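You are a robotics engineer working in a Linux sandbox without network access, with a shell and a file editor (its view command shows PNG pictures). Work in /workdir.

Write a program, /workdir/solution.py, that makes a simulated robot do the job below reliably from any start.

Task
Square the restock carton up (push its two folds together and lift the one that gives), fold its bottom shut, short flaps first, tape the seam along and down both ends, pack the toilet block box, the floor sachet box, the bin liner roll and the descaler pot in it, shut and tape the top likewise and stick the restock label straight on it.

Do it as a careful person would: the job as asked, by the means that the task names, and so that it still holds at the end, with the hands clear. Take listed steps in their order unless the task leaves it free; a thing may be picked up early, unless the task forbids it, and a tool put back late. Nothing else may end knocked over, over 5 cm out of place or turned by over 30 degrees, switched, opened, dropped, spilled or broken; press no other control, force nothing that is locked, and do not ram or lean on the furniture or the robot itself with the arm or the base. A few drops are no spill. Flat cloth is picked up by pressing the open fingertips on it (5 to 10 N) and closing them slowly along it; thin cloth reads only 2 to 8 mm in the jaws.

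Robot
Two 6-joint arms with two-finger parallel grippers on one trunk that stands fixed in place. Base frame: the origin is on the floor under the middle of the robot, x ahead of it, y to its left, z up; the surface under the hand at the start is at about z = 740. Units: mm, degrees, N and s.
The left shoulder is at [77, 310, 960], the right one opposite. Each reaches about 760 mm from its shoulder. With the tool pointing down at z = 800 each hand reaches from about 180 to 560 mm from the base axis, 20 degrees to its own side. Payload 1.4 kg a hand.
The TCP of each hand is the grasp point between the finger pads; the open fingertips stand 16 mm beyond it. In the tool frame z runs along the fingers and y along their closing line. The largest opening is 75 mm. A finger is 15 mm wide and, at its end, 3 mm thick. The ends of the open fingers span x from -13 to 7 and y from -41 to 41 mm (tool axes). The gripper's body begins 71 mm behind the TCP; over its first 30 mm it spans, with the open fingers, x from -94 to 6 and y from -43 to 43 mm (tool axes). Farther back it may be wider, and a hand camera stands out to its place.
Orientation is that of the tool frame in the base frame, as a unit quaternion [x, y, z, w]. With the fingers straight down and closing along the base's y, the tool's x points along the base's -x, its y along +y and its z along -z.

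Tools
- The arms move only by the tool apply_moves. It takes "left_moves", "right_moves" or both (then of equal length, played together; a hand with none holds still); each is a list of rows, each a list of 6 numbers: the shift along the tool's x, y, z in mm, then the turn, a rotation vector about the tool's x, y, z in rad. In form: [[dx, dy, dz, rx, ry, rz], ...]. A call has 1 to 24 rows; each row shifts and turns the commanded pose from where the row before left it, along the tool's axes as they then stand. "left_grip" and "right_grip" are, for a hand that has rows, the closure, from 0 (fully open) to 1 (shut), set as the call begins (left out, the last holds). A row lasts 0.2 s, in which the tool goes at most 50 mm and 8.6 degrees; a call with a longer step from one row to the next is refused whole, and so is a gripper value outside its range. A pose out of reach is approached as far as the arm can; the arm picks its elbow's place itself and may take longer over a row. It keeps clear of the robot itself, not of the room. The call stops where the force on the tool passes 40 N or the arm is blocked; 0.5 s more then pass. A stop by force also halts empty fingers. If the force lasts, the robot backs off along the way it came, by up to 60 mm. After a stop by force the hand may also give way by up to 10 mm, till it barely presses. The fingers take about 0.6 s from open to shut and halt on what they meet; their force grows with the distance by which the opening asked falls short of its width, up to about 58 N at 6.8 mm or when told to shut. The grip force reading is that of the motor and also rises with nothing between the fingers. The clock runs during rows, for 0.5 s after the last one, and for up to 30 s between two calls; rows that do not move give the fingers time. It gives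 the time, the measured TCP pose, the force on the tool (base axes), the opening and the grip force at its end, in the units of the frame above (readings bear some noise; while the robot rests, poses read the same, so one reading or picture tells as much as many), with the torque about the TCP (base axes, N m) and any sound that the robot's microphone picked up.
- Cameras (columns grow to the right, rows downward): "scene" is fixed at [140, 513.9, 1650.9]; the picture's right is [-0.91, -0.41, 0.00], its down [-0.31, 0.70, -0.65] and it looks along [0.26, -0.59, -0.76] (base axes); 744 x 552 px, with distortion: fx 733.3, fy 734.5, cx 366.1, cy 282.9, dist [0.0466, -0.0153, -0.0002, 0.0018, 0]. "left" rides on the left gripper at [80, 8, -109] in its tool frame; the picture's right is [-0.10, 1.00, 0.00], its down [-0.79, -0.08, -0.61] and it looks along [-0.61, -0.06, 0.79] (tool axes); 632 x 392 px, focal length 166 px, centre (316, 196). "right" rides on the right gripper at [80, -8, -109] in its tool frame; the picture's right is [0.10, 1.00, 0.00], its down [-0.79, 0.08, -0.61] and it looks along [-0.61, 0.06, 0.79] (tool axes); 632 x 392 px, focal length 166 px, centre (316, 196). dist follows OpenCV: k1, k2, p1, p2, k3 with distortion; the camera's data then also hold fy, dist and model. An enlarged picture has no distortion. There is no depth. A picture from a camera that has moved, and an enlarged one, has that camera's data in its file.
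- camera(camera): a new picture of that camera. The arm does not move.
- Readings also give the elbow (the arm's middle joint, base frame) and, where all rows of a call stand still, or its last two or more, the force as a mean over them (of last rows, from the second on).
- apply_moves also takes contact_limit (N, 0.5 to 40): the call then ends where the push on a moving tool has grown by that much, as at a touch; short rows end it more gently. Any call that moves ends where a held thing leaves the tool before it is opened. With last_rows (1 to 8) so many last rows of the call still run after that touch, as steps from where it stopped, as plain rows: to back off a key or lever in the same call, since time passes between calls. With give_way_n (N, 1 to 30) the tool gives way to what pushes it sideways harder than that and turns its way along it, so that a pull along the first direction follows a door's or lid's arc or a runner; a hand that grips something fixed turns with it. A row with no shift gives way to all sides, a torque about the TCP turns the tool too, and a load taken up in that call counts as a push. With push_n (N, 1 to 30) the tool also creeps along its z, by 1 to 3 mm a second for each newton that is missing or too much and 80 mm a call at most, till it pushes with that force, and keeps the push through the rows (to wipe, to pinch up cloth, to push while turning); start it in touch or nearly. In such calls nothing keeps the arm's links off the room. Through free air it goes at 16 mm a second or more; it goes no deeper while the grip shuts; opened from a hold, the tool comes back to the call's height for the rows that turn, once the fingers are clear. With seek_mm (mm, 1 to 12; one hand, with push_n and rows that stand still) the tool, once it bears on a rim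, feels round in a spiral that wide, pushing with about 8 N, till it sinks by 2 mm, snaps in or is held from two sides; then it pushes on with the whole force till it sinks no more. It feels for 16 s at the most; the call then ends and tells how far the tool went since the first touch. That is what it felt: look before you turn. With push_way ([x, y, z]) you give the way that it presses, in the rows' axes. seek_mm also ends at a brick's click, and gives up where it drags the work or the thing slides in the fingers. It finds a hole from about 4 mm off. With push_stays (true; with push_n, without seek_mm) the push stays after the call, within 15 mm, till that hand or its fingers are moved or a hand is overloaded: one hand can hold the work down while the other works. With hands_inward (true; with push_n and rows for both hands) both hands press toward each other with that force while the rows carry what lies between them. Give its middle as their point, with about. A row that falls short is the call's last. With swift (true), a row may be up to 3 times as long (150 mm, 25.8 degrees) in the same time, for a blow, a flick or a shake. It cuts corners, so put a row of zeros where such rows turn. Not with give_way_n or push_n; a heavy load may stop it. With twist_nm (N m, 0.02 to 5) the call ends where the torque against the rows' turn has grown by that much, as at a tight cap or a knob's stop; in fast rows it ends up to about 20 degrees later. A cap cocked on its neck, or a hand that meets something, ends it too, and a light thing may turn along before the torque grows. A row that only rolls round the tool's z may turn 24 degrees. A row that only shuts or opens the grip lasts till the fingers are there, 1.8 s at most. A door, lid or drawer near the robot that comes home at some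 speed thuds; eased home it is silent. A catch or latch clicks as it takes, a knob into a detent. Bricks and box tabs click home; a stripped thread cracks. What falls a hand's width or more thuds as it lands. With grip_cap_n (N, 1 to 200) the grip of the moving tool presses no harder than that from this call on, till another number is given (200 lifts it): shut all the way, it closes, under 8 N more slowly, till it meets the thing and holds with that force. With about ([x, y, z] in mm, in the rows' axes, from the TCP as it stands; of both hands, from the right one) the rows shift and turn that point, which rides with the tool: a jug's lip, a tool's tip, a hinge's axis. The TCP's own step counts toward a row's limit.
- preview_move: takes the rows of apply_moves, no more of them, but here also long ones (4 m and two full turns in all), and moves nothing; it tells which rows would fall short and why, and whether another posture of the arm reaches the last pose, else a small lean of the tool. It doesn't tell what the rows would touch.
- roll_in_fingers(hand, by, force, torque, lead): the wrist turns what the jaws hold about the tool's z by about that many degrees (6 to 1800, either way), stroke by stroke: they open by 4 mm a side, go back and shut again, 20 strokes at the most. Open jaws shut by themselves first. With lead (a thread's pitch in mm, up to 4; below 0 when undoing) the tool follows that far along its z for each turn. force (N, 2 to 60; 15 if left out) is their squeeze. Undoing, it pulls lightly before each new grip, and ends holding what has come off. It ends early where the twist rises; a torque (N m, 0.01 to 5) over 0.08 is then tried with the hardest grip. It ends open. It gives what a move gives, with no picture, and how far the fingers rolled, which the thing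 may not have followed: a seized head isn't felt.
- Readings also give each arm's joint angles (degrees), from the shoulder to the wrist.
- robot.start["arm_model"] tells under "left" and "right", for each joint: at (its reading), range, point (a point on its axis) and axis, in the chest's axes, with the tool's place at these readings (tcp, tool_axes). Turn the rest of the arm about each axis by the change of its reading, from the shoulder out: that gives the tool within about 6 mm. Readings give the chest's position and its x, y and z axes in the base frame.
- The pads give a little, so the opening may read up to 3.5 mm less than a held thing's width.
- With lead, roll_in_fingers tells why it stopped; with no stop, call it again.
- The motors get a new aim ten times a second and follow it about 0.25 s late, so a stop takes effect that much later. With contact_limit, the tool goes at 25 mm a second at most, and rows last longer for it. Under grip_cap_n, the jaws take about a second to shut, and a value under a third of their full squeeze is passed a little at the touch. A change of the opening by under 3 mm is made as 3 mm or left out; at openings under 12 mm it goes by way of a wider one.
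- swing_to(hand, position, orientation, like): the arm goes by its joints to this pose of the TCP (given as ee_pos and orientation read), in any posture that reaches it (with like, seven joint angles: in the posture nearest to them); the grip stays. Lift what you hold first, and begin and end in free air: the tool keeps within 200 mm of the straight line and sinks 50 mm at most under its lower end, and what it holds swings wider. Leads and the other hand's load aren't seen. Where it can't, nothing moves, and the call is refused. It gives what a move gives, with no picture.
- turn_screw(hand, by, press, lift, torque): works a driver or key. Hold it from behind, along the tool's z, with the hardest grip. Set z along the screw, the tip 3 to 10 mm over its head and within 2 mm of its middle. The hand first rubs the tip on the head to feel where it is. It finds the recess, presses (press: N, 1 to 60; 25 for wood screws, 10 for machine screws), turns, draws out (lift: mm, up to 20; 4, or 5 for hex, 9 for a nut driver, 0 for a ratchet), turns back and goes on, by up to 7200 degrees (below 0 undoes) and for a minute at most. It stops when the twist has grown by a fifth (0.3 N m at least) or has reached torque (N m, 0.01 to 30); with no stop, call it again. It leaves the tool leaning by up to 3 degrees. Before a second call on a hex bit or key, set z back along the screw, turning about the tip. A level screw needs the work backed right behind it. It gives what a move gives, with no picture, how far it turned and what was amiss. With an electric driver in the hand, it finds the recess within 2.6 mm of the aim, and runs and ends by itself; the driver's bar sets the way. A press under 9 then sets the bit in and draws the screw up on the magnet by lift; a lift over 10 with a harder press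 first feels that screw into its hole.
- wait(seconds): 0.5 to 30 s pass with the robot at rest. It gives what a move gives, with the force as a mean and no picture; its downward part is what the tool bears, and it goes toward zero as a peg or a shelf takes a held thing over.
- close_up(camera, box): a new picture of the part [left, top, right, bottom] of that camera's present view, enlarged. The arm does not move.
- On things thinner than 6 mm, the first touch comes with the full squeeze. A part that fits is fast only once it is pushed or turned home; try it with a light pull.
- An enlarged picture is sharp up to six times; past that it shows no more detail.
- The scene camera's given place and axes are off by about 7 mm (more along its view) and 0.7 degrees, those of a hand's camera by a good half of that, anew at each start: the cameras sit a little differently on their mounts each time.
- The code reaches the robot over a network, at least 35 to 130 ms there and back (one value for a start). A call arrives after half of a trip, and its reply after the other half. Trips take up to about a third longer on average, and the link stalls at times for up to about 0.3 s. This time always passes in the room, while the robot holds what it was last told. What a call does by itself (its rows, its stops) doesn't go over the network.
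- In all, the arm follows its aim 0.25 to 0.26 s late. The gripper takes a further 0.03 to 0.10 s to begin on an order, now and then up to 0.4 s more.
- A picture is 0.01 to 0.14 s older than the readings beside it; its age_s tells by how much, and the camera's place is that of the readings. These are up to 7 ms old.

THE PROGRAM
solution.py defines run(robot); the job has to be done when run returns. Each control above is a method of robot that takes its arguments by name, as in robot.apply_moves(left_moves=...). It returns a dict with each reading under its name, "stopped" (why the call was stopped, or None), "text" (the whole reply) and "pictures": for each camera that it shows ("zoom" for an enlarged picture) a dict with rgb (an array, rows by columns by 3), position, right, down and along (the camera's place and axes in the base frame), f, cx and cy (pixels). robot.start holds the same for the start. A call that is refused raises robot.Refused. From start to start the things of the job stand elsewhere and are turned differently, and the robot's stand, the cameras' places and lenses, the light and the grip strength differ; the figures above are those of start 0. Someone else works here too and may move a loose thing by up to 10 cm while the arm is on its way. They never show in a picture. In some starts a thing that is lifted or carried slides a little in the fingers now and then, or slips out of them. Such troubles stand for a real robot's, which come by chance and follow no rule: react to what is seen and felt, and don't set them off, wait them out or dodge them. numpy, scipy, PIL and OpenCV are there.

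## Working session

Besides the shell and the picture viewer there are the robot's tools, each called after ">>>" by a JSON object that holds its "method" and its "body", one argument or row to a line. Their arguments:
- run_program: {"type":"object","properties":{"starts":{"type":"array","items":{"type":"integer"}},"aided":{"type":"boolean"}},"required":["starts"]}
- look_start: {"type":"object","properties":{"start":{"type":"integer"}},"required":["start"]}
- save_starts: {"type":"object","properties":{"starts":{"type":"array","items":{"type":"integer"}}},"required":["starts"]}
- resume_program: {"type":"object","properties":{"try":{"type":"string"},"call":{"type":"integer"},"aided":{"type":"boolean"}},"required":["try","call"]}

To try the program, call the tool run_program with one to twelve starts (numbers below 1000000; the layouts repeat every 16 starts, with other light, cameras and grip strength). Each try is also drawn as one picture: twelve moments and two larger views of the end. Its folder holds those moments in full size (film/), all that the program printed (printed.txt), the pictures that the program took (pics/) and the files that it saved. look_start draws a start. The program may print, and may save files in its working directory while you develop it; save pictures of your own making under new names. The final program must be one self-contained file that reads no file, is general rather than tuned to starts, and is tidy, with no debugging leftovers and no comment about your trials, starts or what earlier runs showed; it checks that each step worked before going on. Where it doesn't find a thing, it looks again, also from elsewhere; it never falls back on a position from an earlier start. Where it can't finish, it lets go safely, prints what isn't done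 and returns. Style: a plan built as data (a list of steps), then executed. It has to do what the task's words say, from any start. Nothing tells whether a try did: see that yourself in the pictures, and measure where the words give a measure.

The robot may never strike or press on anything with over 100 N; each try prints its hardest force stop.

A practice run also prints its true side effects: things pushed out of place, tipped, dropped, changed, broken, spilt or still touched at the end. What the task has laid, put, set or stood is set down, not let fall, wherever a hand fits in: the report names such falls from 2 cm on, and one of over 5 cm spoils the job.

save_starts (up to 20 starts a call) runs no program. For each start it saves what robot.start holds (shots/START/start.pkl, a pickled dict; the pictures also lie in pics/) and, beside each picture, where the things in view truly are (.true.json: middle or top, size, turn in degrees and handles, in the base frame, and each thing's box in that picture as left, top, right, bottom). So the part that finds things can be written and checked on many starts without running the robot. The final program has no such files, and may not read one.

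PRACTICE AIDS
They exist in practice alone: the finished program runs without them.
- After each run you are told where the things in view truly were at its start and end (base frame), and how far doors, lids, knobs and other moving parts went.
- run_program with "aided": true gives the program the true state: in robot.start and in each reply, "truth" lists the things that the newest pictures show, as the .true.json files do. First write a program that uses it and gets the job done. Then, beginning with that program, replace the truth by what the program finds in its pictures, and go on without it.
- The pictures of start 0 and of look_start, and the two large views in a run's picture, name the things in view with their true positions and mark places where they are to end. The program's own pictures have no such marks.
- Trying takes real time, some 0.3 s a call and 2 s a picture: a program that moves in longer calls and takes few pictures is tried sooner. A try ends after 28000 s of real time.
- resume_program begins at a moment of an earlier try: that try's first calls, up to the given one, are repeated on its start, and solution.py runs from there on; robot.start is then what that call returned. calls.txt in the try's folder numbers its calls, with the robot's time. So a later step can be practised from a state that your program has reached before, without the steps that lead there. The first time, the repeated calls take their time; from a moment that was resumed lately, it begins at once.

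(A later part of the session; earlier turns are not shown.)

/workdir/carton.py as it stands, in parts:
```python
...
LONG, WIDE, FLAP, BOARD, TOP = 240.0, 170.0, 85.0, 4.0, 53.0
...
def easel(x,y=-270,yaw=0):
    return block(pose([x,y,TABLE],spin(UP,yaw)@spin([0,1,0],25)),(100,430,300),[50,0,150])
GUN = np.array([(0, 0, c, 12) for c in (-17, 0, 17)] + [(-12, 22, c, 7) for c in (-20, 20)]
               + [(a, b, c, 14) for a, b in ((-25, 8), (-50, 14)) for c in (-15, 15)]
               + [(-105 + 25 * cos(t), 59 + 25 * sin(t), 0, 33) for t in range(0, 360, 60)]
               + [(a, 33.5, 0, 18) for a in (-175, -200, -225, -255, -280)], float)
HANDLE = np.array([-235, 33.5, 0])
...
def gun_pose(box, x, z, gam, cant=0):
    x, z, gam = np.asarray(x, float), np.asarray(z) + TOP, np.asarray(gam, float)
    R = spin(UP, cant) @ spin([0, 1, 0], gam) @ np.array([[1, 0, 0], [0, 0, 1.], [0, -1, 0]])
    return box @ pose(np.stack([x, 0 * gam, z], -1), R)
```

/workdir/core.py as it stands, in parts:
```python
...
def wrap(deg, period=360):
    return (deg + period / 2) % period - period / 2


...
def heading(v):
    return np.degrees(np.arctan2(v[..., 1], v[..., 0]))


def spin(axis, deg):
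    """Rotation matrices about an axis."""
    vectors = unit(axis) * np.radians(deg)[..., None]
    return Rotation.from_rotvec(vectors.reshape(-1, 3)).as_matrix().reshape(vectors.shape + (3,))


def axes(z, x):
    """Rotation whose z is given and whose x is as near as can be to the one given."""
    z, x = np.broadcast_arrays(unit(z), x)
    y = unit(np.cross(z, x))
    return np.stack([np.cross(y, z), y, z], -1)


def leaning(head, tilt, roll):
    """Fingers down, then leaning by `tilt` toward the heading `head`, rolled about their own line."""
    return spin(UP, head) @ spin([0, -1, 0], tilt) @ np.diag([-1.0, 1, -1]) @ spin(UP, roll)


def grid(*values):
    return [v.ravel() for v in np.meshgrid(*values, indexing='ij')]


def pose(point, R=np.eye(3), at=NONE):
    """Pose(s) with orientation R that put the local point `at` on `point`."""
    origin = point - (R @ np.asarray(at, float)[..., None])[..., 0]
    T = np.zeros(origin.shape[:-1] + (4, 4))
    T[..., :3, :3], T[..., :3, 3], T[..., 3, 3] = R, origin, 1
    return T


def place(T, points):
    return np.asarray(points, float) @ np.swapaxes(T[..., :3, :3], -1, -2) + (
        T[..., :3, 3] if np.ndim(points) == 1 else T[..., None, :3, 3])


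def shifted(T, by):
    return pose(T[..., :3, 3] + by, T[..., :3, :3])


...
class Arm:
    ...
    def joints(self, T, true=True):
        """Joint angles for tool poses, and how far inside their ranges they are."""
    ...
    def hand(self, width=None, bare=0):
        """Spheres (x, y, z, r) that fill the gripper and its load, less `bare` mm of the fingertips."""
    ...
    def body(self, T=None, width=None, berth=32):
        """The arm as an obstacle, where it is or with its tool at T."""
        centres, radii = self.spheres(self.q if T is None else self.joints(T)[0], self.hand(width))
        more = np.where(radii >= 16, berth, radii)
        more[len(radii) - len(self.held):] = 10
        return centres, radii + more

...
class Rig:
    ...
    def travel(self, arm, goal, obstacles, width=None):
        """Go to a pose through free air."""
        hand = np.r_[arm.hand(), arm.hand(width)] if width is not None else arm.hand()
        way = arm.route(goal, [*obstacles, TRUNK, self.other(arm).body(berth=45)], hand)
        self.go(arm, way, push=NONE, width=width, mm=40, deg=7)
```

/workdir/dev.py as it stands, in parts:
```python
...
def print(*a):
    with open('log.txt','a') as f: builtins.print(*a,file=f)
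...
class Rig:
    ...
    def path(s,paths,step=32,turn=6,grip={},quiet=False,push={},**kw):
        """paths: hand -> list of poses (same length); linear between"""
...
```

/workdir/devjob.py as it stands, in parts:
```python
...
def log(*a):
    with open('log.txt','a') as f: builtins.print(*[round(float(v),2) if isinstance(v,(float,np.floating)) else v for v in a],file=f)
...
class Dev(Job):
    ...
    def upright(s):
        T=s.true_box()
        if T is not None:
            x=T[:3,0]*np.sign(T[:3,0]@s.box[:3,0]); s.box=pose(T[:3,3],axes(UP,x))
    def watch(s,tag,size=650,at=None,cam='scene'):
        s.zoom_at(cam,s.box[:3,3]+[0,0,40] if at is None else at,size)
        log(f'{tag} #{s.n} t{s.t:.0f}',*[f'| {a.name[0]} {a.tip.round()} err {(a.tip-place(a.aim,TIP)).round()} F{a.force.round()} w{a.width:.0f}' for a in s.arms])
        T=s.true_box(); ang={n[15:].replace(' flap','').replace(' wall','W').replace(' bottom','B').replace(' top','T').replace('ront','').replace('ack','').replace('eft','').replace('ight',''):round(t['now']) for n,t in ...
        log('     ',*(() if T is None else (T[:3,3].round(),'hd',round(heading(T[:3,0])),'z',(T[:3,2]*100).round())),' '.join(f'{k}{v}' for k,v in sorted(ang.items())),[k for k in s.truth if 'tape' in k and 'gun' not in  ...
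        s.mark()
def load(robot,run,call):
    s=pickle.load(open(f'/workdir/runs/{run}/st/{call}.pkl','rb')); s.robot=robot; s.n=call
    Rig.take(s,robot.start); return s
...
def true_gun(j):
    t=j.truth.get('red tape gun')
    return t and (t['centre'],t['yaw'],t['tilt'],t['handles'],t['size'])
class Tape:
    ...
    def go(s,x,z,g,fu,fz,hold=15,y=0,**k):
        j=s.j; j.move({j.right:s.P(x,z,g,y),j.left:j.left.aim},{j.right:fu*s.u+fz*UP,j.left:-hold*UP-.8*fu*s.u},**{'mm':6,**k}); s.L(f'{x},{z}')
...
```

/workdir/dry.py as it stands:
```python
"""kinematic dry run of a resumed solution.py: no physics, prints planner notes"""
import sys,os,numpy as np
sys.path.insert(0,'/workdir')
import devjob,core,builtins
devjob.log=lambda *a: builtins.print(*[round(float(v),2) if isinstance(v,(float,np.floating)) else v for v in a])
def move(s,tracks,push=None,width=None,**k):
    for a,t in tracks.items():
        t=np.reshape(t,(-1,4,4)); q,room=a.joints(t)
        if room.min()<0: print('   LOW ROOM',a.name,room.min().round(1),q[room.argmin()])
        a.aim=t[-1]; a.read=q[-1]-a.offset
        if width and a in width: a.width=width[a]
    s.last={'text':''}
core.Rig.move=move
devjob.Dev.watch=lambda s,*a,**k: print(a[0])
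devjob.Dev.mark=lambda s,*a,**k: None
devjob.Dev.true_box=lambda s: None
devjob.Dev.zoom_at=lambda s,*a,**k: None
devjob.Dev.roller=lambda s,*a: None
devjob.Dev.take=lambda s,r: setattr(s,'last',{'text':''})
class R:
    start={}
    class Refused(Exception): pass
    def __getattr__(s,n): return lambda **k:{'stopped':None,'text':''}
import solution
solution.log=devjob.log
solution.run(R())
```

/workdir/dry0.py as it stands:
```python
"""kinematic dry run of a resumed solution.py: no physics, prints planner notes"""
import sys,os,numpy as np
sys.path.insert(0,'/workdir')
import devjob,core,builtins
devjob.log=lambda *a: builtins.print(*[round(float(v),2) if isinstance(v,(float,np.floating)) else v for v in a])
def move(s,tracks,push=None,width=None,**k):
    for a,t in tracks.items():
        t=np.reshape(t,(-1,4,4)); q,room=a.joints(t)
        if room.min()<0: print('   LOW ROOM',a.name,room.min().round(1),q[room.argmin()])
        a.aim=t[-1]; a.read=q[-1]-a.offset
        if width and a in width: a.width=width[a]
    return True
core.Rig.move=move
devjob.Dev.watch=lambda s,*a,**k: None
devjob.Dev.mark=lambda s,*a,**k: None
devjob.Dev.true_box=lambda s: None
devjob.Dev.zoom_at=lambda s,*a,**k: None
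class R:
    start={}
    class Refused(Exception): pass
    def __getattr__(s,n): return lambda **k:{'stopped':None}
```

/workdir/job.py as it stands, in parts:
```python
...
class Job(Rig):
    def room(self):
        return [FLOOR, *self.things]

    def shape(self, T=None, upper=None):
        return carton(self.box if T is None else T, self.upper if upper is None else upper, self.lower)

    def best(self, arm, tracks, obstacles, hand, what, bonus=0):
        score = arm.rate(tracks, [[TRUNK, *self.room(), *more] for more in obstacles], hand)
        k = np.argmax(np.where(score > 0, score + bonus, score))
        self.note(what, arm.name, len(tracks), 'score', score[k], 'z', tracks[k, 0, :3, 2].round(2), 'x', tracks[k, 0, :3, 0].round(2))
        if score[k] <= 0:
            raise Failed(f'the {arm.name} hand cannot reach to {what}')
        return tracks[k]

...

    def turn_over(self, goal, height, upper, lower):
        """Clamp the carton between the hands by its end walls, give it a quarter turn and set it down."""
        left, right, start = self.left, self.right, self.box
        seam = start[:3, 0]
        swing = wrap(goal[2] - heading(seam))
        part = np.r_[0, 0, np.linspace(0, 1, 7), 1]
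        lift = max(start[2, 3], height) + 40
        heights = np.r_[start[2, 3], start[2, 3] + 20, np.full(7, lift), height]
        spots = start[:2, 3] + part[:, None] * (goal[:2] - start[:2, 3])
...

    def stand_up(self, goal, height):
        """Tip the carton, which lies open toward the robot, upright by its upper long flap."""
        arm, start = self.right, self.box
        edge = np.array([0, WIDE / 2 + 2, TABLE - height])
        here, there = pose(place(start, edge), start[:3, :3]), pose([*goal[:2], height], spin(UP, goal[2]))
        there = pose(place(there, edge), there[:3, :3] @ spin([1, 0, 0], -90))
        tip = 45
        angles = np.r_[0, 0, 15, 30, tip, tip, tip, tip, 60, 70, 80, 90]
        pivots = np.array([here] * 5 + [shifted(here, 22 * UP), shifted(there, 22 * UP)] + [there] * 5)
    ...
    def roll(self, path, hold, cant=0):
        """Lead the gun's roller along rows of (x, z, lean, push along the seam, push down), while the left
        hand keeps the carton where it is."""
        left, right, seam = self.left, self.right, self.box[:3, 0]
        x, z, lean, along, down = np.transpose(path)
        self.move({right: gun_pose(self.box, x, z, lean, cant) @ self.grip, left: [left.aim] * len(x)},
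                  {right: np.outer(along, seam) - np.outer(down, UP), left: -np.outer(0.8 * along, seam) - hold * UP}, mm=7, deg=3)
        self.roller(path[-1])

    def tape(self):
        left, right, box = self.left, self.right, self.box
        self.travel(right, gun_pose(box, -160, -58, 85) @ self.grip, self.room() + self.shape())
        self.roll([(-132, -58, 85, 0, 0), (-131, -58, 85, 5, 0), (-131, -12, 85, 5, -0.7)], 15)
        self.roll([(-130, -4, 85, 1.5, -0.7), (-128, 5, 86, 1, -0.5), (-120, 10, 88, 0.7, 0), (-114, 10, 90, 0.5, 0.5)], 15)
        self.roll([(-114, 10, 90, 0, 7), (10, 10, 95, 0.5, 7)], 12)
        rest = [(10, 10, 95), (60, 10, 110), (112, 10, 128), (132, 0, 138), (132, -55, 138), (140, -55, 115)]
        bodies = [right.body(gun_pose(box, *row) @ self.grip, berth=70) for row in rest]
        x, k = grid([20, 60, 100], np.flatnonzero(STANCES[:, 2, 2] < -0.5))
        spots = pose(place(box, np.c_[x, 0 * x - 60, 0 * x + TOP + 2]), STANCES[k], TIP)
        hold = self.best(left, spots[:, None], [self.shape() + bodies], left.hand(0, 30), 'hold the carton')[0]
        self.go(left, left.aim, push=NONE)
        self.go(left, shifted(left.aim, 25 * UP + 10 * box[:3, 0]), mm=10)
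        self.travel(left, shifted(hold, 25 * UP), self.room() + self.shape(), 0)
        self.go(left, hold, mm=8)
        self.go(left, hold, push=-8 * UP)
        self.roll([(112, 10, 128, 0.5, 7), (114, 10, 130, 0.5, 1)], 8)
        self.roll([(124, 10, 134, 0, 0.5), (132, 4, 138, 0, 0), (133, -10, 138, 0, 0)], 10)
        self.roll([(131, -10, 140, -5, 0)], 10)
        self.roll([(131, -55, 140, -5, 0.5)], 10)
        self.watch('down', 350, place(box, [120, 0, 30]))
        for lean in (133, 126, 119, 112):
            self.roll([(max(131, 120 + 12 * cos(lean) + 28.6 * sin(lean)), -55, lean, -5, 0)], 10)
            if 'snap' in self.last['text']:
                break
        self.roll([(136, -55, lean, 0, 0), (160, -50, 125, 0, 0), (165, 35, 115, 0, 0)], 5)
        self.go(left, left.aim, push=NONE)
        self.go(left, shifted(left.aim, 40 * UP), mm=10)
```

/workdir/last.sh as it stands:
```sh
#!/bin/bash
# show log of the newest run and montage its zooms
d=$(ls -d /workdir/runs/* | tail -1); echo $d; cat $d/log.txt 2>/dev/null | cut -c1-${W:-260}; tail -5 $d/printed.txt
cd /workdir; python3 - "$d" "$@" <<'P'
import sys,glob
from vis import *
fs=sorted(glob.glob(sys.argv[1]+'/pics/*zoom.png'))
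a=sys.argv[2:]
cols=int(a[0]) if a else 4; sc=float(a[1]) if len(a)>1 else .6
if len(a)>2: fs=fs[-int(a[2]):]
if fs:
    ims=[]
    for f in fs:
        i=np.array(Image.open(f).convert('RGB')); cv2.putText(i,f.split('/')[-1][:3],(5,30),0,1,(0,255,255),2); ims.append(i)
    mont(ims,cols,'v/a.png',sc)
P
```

View /workdir/v/a.png

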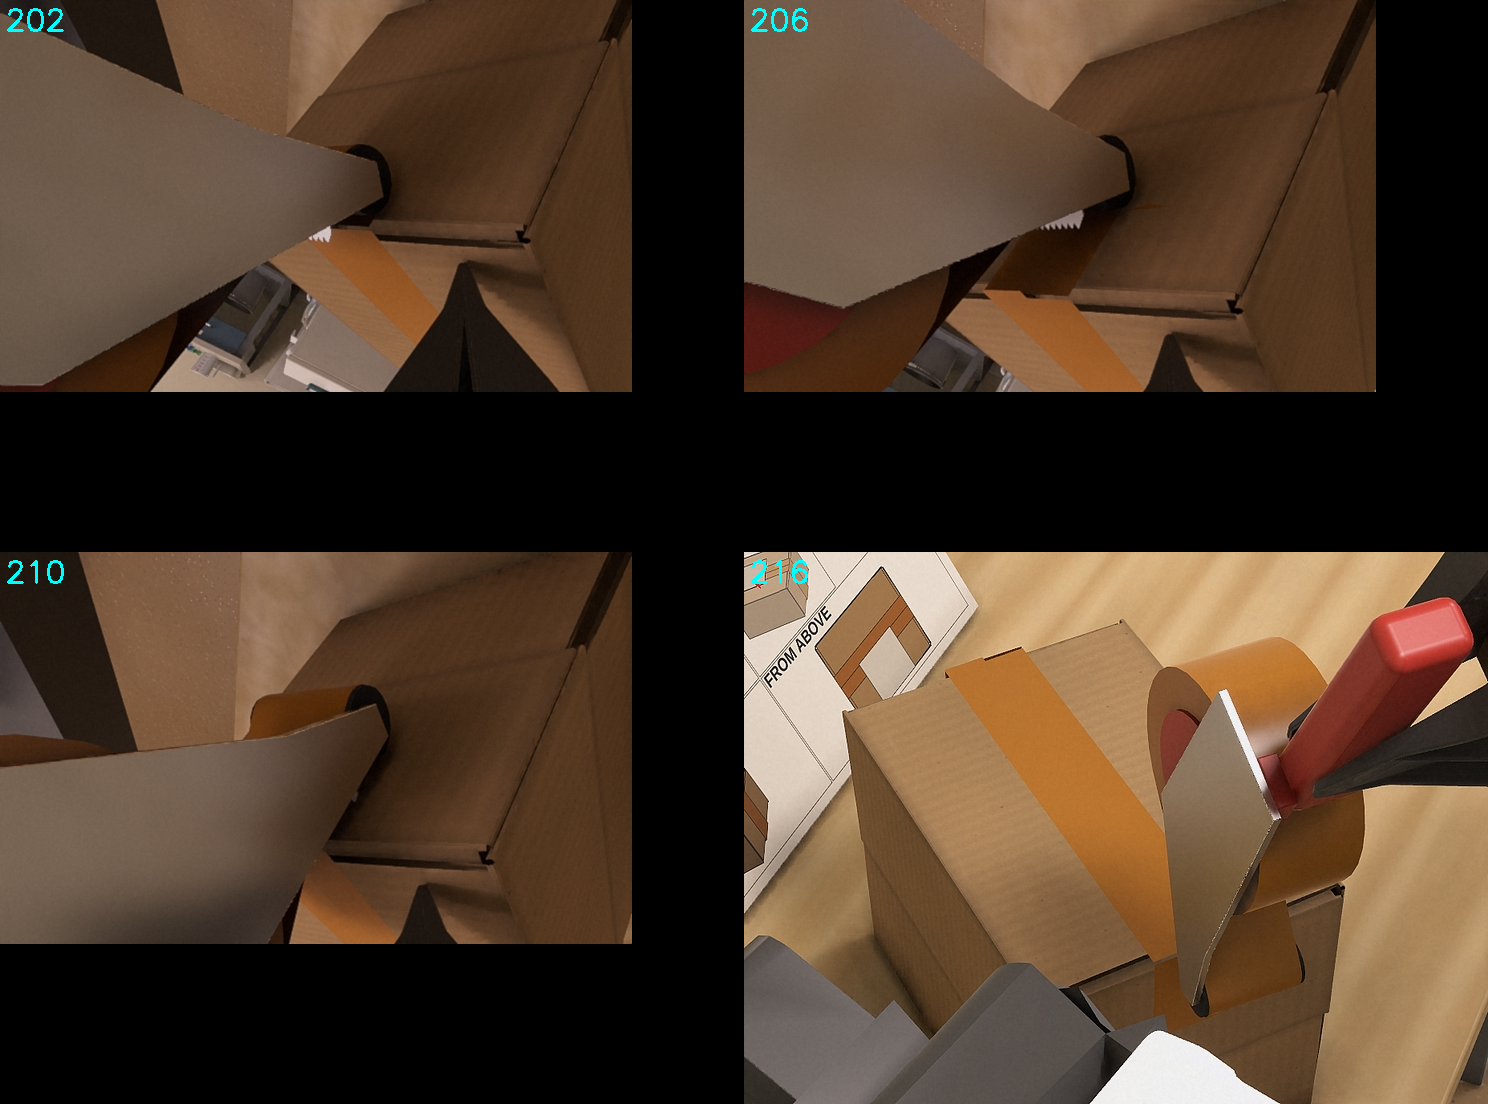

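```bash
cd /workdir && grep -A1 -E "^(pressed|down|cut|done)" runs/047_start0/log.txt | grep "^     "; grep -A1 -E "^(corner|pressed|down|cut|done)" runs/046_start0/log.txt | grep "^     "
```

```text
      [ 449. -145.  877.] hd 142 z [   1.   -0. -100.] bB90 bT-1 bW91 fB90 lB90 lT0 lW89 rB90 
      [ 450. -146.  876.] hd 142 z [   0.    0. -100.] bB90 bT-1 bW91 fB90 lB90 lT0 lW89 rB90 
      [ 450. -145.  876.] hd 142 z [   0.    0. -100.] bB90 bT-1 bW91 fB90 lB90 lT0 lW89 rB90 
      [ 449. -146.  876.] hd 142 z [  -0.   -0. -100.] bB90 bW91 fB90 lB90 lT0 lW89 rB90 
      [ 439. -148.  876.] hd 137 z [   0.    0. -100.] bB90 bT-1 bW91 fB90 lB90 lT0 lW89 rB90 
      [ 440. -148.  876.] hd 137 z [   0.    0. -100.] bB90 bT-1 bW91 fB90 lB90 lT0 lW89 rB90 
      [ 441. -146.  876.] hd 137 z [   0.    0. -100.] bB90 bT0 bW91 fB90 lB90 lT0 lW89 rB90 
      [ 441. -146.  876.] hd 137 z [   0.    0. -100.] bB90 bT1 bW91 fB90 lB90 lT0 lW89 rB90 
```

```bash
cd /workdir
python3 - <<'E'
s=open('job.py').read()
a=s.index('    def tape(self):')
s=s[:a]+'''    def tape(self):
        left, right, box = self.left, self.right, self.box
        self.travel(right, gun_pose(box, -160, -60, 80) @ self.grip, self.room() + self.shape())
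        self.roll([(-134, -60, 80, 0, 0), (-133, -60, 80, 5, 0), (-133, -12, 80, 5, -0.7)], 15)
        self.roll([(-133, -4, 82, 1.5, -0.7), (-130, 6, 84, 1, -0.5), (-122, 11, 87, 0.7, 0), (-114, 11, 90, 0.5, 0.5)], 15)
        self.roll([(-114, 11, 90, 0, 7), (10, 11, 95, 0.5, 7)], 12)
        rest = [(10, 10, 95), (60, 10, 110), (112, 10, 128), (144, 0, 145), (134, -20, 155), (134, -62, 155), (140, -60, 115)]
        bodies = [right.body(gun_pose(box, *row) @ self.grip, berth=70) for row in rest]
        x, k = grid([20, 60, 95], np.flatnonzero(STANCES[:, 2, 2] < -0.5))
        spots = pose(place(box, np.c_[x, 0 * x - 55, 0 * x + TOP + 2]), STANCES[k], TIP)
        hold = self.best(left, spots[:, None], [self.shape() + bodies], left.hand(0, 30), 'hold the carton', -x / 200)[0]
        self.go(left, left.aim, push=NONE)
        self.go(left, shifted(left.aim, 25 * UP + 10 * box[:3, 0]), mm=10)
        self.travel(left, shifted(hold, 25 * UP), self.room() + self.shape(), 0)
        self.go(left, hold, mm=8)
        self.go(left, hold, push=-8 * UP)
        self.roll([(114, 11, 128, 0.5, 7), (114, 11, 130, 0.5, 1)], 8)
        self.roll([(128, 11, 136, 0, 0.5), (143, 2, 145, 0, 0), (143, -18, 155, 0, 0)], 12, 3)
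        self.roll([(136, -18, 155, 0, 0), (134, -18, 155, -4.5, 0), (134, -64, 155, -4.5, 0.5)], 15, 3)
        for lean in (130, 122, 114):
            self.roll([(max(136, 122 + 12 * cos(lean) + 28.6 * sin(lean)), -62, lean, -4.5, 0)], 15)
            if 'snap' in self.last['text']:
                break
        self.roll([(140, -60, lean, 0, 0), (160, -50, 125, 0, 0), (165, 35, 115, 0, 0)], 5)
        self.go(left, left.aim, push=NONE)
        self.go(left, shifted(left.aim, 40 * UP), mm=10)

    def park(self, arm):
        self.travel(arm, pose([300, 330 * arm.side, 1000], leaning(0, 15, 0)), self.room() + self.shape())

    def put_gun(self, gun):
        right = self.right
        down = gun @ self.grip
        self.travel(right, shifted(down, 40 * UP), self.room() + self.shape())
        self.go(right, shifted(down, UP), mm=8)
        right.held, right.weight, right.point = NOTHING, (0.0, NONE), TIP
        self.go(right, down)
        self.go(right, down, width=60)
        self.go(right, down @ pose(-70 * UP), mm=15)
'''
s=s.replace("-np.outer(0.8 * along, seam)","-np.outer(0.65 * along, seam)")
s=s.replace("    def turn_over(self, goal, height, upper, lower):","    def turn_over(self, goal, height):")
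open('job.py','w').write(s)
E
cat > solution.py <<'E'
import sys; sys.path.insert(0,'/workdir')
from devjob import *
@guard
def run(robot):
    j=load(robot,'047_start0',170); j.upright(); j.box=pose([449,-146,876],spin(UP,142))
    gun=pose([360,-604,769],spin(UP,32),HANDLE)
    j.put_gun(gun); j.watch('gun down',400,gun[:3,3]); log(true_gun(j))
    j.things.append((place(gun,GUN[:,:3]),GUN[:,3]))
    j.box=j.box@pose(NONE,spin([1,0,0],180)); j.upper,j.lower=(0,0,0,0),(90,90,90,90)
    j.turn_over(np.array([470,-160,110]),827)
    j.stand_up(np.array([440,-150,100.]),793); j.upright()
    j.watch('upright')
E
python3 dry.py
```

```text
gun down
([303.0, -23.0, 1115.0], -40.0, 91, [[260.0, 13.0, 1192.0]], [307.0, 125.0, 58.0])
   turn the carton left 2400 score 1.12 z [ 0.8 -0.5 -0.3] x [-0.1  0.4 -0.9]
   turn the carton right 5310 score 0.47 z [ 0.2  0.9 -0.3] x [-0.9  0.3  0.3]
clamped
turned
   LOW ROOM right -3.2 [-21.4  87.9  23.3  86.4  18.9  -0.5]
set down
   stand the carton up right 14 score 1.65 z [ 0.7  0.2 -0.7] x [ 0.3 -0.9 -0. ]
   LOW ROOM right -2.4 [-22.1  85.   25.5  85.5  18.6  -1.2]
tipped
pinched
carried
loose
free
upright
```

```bash
cd /workdir && python3 - <<'E'
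s=open('job.py').read()
a=s.index('    def turn_over'); b=s.index('    def stand_up')
s=s[:a]+'''    def turn_over(self, goal, height):
        """Clamp the carton between the hands by its end walls, give it a quarter turn and set it down."""
        left, right, start = self.left, self.right, self.box
        seam = start[:3, 0]
        swing = wrap(goal[2] - heading(seam))
        part = np.r_[0, 0, 0, np.linspace(0, 1, 7), 1, 1]
        lift = max(start[2, 3], height) + 40
        heights = np.r_[start[2, 3], start[2, 3], start[2, 3] + 20, np.full(7, lift), height - 2, height]
        spots = start[:2, 3] + part[:, None] * (goal[:2] - start[:2, 3])
        turns = spin(UP, swing * part) @ spin(seam, 90 * part)
        boxes = pose(np.c_[spots, heights], turns @ start[:3, :3])
        shapes = [self.shape(T) for T in boxes]
        inward = -boxes[:, :3, 0]
        reach = -inward * np.r_[LONG / 2 + 28, np.full(10, LONG / 2 + 5), LONG / 2 + 28][:, None]
        twist, first, last = grid(np.arange(0, 360, 15), np.arange(-40, 51, 10), np.arange(-40, 51, 10))
        across = (turns @ (spin(seam, twist) @ UP)[:, None, :, None])[..., 0]
        lean = (first[:, None] + (last - first)[:, None] * part)[..., None]
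        R = axes(cos(lean) * inward - sin(lean) * across, across)
        drive = self.best(left, pose(boxes[:, :3, 3] + reach, R, TIP), shapes, left.hand(75, 30), 'turn the carton')
        pivot = self.best(right, pose(boxes[:, :3, 3] - reach, STANCES[:, None], TIP), shapes,
                          right.hand(0, 30), 'turn the carton', STANCES[:, :, 2] @ -inward[5] / 3)
        self.travel(left, drive[0], self.room() + shapes[0], 75)
        self.travel(right, pivot[0], self.room() + shapes[0], 0)
        self.move({left: drive[1], right: pivot[1]}, mm=8)
        self.move({left: drive[1], right: pivot[1]}, {left: 7 * inward[1], right: -7 * inward[1]})
        self.watch('clamped')
        self.move({left: drive[2:-2], right: pivot[2:-2]}, {left: 7 * inward[2:-2], right: -7 * inward[2:-2]}, mm=15, deg=4)
        self.watch('turned')
        self.move({left: drive[-2], right: pivot[-2]}, mm=10)
        self.move({left: drive[-2], right: pivot[-2]}, {left: NONE, right: NONE})
        self.move({left: drive[-1], right: pivot[-1]}, mm=10)
        self.box = boxes[-1]
        self.watch('set down')

'''+s[b:]
open('job.py','w').write(s)
E
python3 dry.py
```

```text
gun down
([303.0, -23.0, 1115.0], -40.0, 91, [[260.0, 13.0, 1192.0]], [307.0, 125.0, 58.0])
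   turn the carton left 2400 score 0.84 z [ 0.9 -0.4 -0.2] x [ 0.1  0.7 -0.7]
   turn the carton right 5310 score 0.37 z [ 0.2  0.9 -0.3] x [-0.9  0.2 -0.3]
clamped
turned
set down
   stand the carton up right 14 score 1.65 z [ 0.7  0.2 -0.7] x [ 0.3 -0.9 -0. ]
tipped
pinched
carried
loose
free
upright
```

```bash
cd /workdir && python3 - <<'E'
s=open('job.py').read()
s=s.replace('''        reach = -inward * np.r_[LONG / 2 + 28, np.full(10, LONG / 2 + 5), LONG / 2 + 28][:, None]
''','''        reach = -inward * np.r_[LONG / 2 + 28, np.full(10, LONG / 2 + 5), LONG / 2 + 28][:, None]
        drives, pivots = place(boxes, [0, -30, 0]) + reach, place(boxes, [0, -58, 0]) - reach
''').replace("pose(boxes[:, :3, 3] + reach, R, TIP)","pose(drives, R, TIP)").replace("pose(boxes[:, :3, 3] - reach, STANCES[:, None], TIP)","pose(pivots, STANCES[:, None], TIP)")
s=s.replace("        lift = max(start[2, 3], height) + 40\n","        lift = max(start[2, 3], height) + 35\n").replace("np.full(7, lift), height - 2","np.linspace(lift, lift - 25, 7), height - 2")
open('job.py','w').write(s)
E
cat > d12.py <<'E'
import dry0 if False else sys
E
cat > ghost.py <<'E'
"""kinematic ghost of the Job, for planning studies"""
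import sys,numpy as np,builtins
sys.path.insert(0,'/workdir')
from job import *
np.set_printoptions(precision=1,suppress=True,linewidth=200)
class Rb:
    start={}
class Ghost(Job):
    def __init__(s,things=()):
        s.left,s.right=s.arms=Arm('left'),Arm('right'); s.things=list(things); s.scores=[]; s.last={'text':'snap'}; s.loud=False
        for a in s.arms: a.read=a.joints(pose([300,330*a.side,1000],leaning(0,15,0)))[0]; a.width=40; s.rest(a)
        s.upper=s.lower=(0,0,0,0)
    def note(s,*a):
        if 'score' in a: s.scores.append((a[0],a[1][0],round(float(a[a.index('score')+1]),2)))
        if s.loud: print('  ',*a)
    def watch(s,*a,**k): pass
    roller=watch
    def move(s,tracks,push=None,width=None,**k):
        for a,t in tracks.items():
            t=np.reshape(t,(-1,4,4)); q,room=a.joints(t)
            if room.min()<3: s.scores.append(('LOW',a.name[0],round(float(room.min()),1)))
            a.aim=t[-1]; a.read=q[-1]-a.offset
            if width and a in width: a.width=width[a]
E
cat > d12.py <<'E'
from ghost import *
for cx,cy,hd in((449,-146,142),(400,-120,136),(440,-230,130),(500,-150,140),(500,-260,130)):
    j=Ghost([easel(cx+230)]); j.box=pose([cx,cy,876],spin(UP,hd)@spin([1,0,0],180)); j.lower=(90,)*4; j.loud=cx==449
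    try:
        j.turn_over(np.array([cx+30,cy,105]),827); j.stand_up(np.array([cx,cy,100.]),793)
    except Failed as e: print(e)
    print(cx,cy,hd,j.scores)
E
time python3 d12.py
```

```text
   turn the carton left 2400 score 1.437576134999593 z [ 0.8 -0.4 -0.3] x [ 0.   0.6 -0.8]
   turn the carton right 5310 score 0.543058713277181 z [ 0.2  0.9 -0.3] x [-0.9  0.3  0.1]
   stand the carton up right 14 score 1.8163236209029718 z [ 0.7  0.2 -0.7] x [ 0.3 -1.  -0. ]
449 -146 142 [('turn the carton', 'l', 1.44), ('turn the carton', 'r', 0.54), ('stand the carton up', 'r', 1.82)]
400 -120 136 [('turn the carton', 'l', 0.94), ('turn the carton', 'r', 0.86), ('stand the carton up', 'r', 1.67)]
440 -230 130 [('turn the carton', 'l', 1.44), ('turn the carton', 'r', 0.53), ('stand the carton up', 'r', 1.48)]
500 -150 140 [('turn the carton', 'l', 1.44), ('turn the carton', 'r', 0.36), ('stand the carton up', 'r', 1.75)]
500 -260 130 [('turn the carton', 'l', 1.94), ('turn the carton', 'r', 0.26), ('stand the carton up', 'r', 2.0)]
real	0m6.194s
user	0m6.239s
sys	0m0.124s
```

```bash
cd /workdir && sed -i "s/right.hand(0, 30), 'turn the carton'/right.hand(0, 50), 'turn the carton'/" job.py && sed -i "s/        self.note(what, arm.name, len(tracks), 'score', score\[k\],/        self.note(what, arm.name, len(tracks), 'score', score[k], 'room', arm.joints(tracks[k])[1].min().round(),/" job.py && python3 d12.py
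```

```text
   turn the carton left 2400 score 1.437576134999593 room 22.0 z [ 0.8 -0.4 -0.3] x [ 0.   0.6 -0.8]
   turn the carton right 5310 score 1.0983623609890913 room 16.0 z [ 0.2  0.9 -0.3] x [0.3 0.2 0.9]
   stand the carton up right 14 score 1.8163236209029718 room 27.0 z [ 0.7  0.2 -0.7] x [ 0.3 -1.  -0. ]
449 -146 142 [('turn the carton', 'l', 1.44), ('turn the carton', 'r', 1.1), ('stand the carton up', 'r', 1.82)]
400 -120 136 [('turn the carton', 'l', 0.94), ('turn the carton', 'r', 1.19), ('stand the carton up', 'r', 1.67)]
440 -230 130 [('turn the carton', 'l', 1.44), ('turn the carton', 'r', 1.08), ('stand the carton up', 'r', 1.48)]
500 -150 140 [('turn the carton', 'l', 1.44), ('turn the carton', 'r', 1.17), ('stand the carton up', 'r', 1.75)]
500 -260 130 [('turn the carton', 'l', 1.94), ('turn the carton', 'r', 0.98), ('stand the carton up', 'r', 2.0)]
```

>>> {"method": "resume_program", "body": {
  "try": "047_start0",
  "call": 170,
  "aided": true
}}

```text
start 0: the program ran to its end; ended at 386 s after 35 calls; force stops 0; side effects: none; picture: runs/048_start0/film.png
truly, at the start (base frame, mm): restock carton middle [420.0, -135.0, 742.0], turned -90.0 degrees; toilet block box middle [415.0, 100.0, 760.0], turned 28.0 degrees; restock carton inside top [375.0, -135.0, 828.0], turned -90.0 degrees; floor sachet box middle [458.0, 237.0, 758.0], turned 58.0 degrees; bin liner roll middle [613.0, -26.0, 758.0], turned -118.0 degrees; descaler pot middle [323.0, 236.0, 760.0], turned -176.0 degrees; restock label middle [595.0, 115.0, 815.0], turned -90.0 degrees; restock carton back bottom flap middle [326.0, -305.0, 752.0], turned to 0.0 degrees (shut 90.0, open 0.0); red tape gun middle [449.0, -571.0, 769.0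], turned 10.0 degrees; restock carton back wall middle [420.0, -305.0, 752.0], turned to 178.0 degrees (shut 90.0, open 0.0); restock carton back top flap middle [514.0, -305.0, 752.0], turned to 0.0 degrees (shut 90.0, open 0.0); restock carton front bottom flap middle [326.0, -135.0, 742.0], turned to 0.0 degrees (shut 90.0, open 0.0)
truly, at the end (base frame, mm): restock carton middle [501.0, -138.0, 792.0], turned -80.0 degrees; toilet block box middle [415.0, 100.0, 760.0], turned 28.0 degrees; restock carton inside top [415.0, -153.0, 748.0], turned -80.0 degrees; floor sachet box middle [458.0, 237.0, 758.0], turned 58.0 degrees; bin liner roll middle [615.0, -26.0, 758.0], turned -116.0 degrees; descaler pot middle [323.0, 236.0, 760.0], turned -176.0 degrees; restock label middle [595.0, 115.0, 815.0], turned -90.0 degrees; restock carton left top flap middle [394.0, -35.0, 882.0], turned to 0.5 degrees (shut 90.0, open 0.0); restock carton front top flap middle [502.0, -138.0, 886.0], turned to -1.4 degrees (shut 90.0, open 0.0); restock carton left wall middle [394.0, -35.0, 792.0], turned to 88.6 degrees (shut 90.0, open 0.0); restock carton left bottom flap middle [403.0, -77.0, 746.0], turned to 89.8 degrees (shut 90.0, open 0.0); restock carton right top flap middle [437.0, -275.0, 882.0], turned to -0.0 degrees (shut 90.0, open 0.0); restock carton front bottom flap middle [458.0, -145.0, 742.0], turned to 90.1 degrees (shut 90.0, open 0.0); restock carton back top flap middle [331.0, -171.0, 886.0], turned to 1.2 degrees (shut 90.0, open 0.0); restock carton back wall middle [330.0, -172.0, 792.0], turned to 91.4 degrees (shut 90.0, open 0.0); restock carton back bottom flap middle [373.0, -164.0, 742.0], turned to 90.0 degrees (shut 90.0, open 0.0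)
truly, parts that move: restock carton back bottom flap turns from 90 (shut) to 0 (open) degrees: 0 at the start, 0 to 90.2 on the way, 90 at the end; restock carton back wall turns from 90 (shut) to 0 (open) degrees: 178 at the start, 91.4 to 178 on the way, 91.4 at the end; restock carton back top flap turns from 90 (shut) to 0 (open) degrees: 0 at the start, -1.4 to 3.7 on the way, 1.2 at the end; restock carton front bottom flap turns from 90 (shut) to 0 (open) degrees: 0 at the start, 0 to 90.3 on the way, 90.1 at the end; restock carton left bottom flap turns from 90 (shut) to 0 (open) degrees: 90 at the start, 89.8 to 90 on the way, 89.8 at the end; restock carton left wall turns from 90 (shut) to 0 (open) degrees: 88.6 at the start, 88.6 to 88.6 on the way, 88.6 at the end; restock carton left top flap turns from 90 (shut) to 0 (open) degrees: 0.4 at the start, 0.4 to 0.5 on the way, 0.5 at the end; restock carton right bottom flap turns from 90 (shut) to 0 (open) degrees: 90 at the start, 89.8 to 90 on the way, 89.8 at the end
```

```bash
cd /workdir; ./last.sh 4 .55 10 | tail -34
```

```text
/workdir/runs/048_start0
gun down #177 t331 | l [334. 248. 988.] err [-1. -0. -0.] F[ 3. -0.  2.] w0 | r [ 383. -587.  826.] err [0. 3. 1.] F[-0.  2. -3.] w60
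      [ 449. -146.  876.] hd 142 z [  -0.   -0. -100.] bB90 bW91 fB90 lB90 lT0 lW89 rB90 rW89 
([434.0, -539.0, 769.0], 32.0, 0, [[364.0, -603.0, 769.0]], [307.0, 125.0, 58.0])
   turn the carton left 2400 score 1.44 room 23.0 z [ 0.8 -0.4 -0.3] x [ 0.   0.6 -0.8]
   turn the carton right 5310 score 1.09 room 16.0 z [ 0.5  0.8 -0.3] x [-0.6  0.5  0.6]
clamped #183 t345 | l [329. -95. 876.] err [-3. -2. -0.] F[-9. 10.  2.] w75 | r [ 516. -273.  878.] err [ 4. -4.  2.] F[10. -9. -0.] w0
      [ 450. -145.  878.] hd 142 z [   1.   -1. -100.] bB90 bT-1 bW91 fB90 lB90 lT0 lW89 rB90 rW89 
turned #186 t352 | l [423. -43. 916.] err [-4. -1.  0.] F[-9.  8. -1.] w75 | r [ 516. -282.  947.] err [ 3. -4.  3.] F[ 3. -7.  0.] w0
      [ 496. -150.  897.] hd 111 z [-69. -28. -67.] bB90 bW91 fB90 fT1 lB90 lT0 lW89 rB90 rW89 
set down #190 t356 | l [419. -22. 856.] err [-1. -1. -1.] F[ 3. -2. -4.] w75 | r [ 519. -300.  886.] err [-1. -1.  1.] F[-5.  5.  2.] w0
      [ 489. -149.  829.] hd 112 z [-93. -37.  -0.] bB90 bT1 bW91 fB90 fT1 lB90 lT0 lW89 rB90 
   stand the carton up right 14 score 1.65 room 25.0 z [ 0.7  0.2 -0.7] x [ 0.3 -0.9 -0. ]
tipped #195 t373 | l [418. -22. 856.] err [-1. -1. -1.] F[ 3. -1. -1.] w75 | r [ 529. -137.  969.] err [-3. -1. -1.] F[-7. -3. -2.] w59
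      [ 539. -129.  842.] hd 112 z [-80. -32.  51.] bT1 bW91 fB90 fT1 lB90 lT0 lW89 rT0 rW89 
pinched #197 t374 | l [418. -22. 856.] err [-1. -1. -1.] F[ 3. -2. -2.] w75 | r [ 531. -137.  973.] err [-1. -1.  3.] F[-4. -1. -1.] w3
      [ 538. -127.  841.] hd 112 z [-68. -29.  68.] bT1 bW91 fB90 fT-2 lB90 lT0 lW89 rT0 rW89 
carried #199 t378 | l [416. -21. 856.] err [-3. -0. -1.] F[ 3. -1. -2.] w75 | r [ 366. -167.  972.] err [-1. -6.  3.] F[1. 1. 3.] w3
      [ 379. -161.  841.] hd 100 z [-74. -14.  66.] bB90 bT1 fB90 fT-2 lB90 lT0 lW89 rT0 rW89 
loose #202 t382 | l [421. -20. 855.] err [ 2.  1. -2.] F[ 2. -1. -2.] w75 | r [ 458. -149.  942.] err [-4. -3. -1.] F[-3. -1. -0.] w50
      [ 395. -160.  792.] hd 102 z [ -0.  -0. 100.] bB90 bT1 bW91 fB90 fT1 lB90 lT0 lW89 rT0 rW89 
free #204 t386 | l [421. -20. 855.] err [ 2.  1. -2.] F[ 2. -1. -2.] w75 | r [ 526. -135.  943.] err [-2. -1. -1.] F[-8. -3. -4.] w50
      [ 416. -155.  792.] hd 101 z [ -0.  -0. 100.] bB90 bT1 bW91 fB90 fT-1 lB90 lT0 lW89 rT0 rW89 
upright #205 t386 | l [421. -20. 855.] err [ 2.  1. -2.] F[ 2. -1. -2.] w75 | r [ 526. -135.  943.] err [-2. -1. -1.] F[-8. -3. -4.] w50
      [ 416. -155.  792.] hd 101 z [ -0.  -0. 100.] bB90 bT1 bW91 fB90 fT-1 lB90 lT0 lW89 rT0 rW89 
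```

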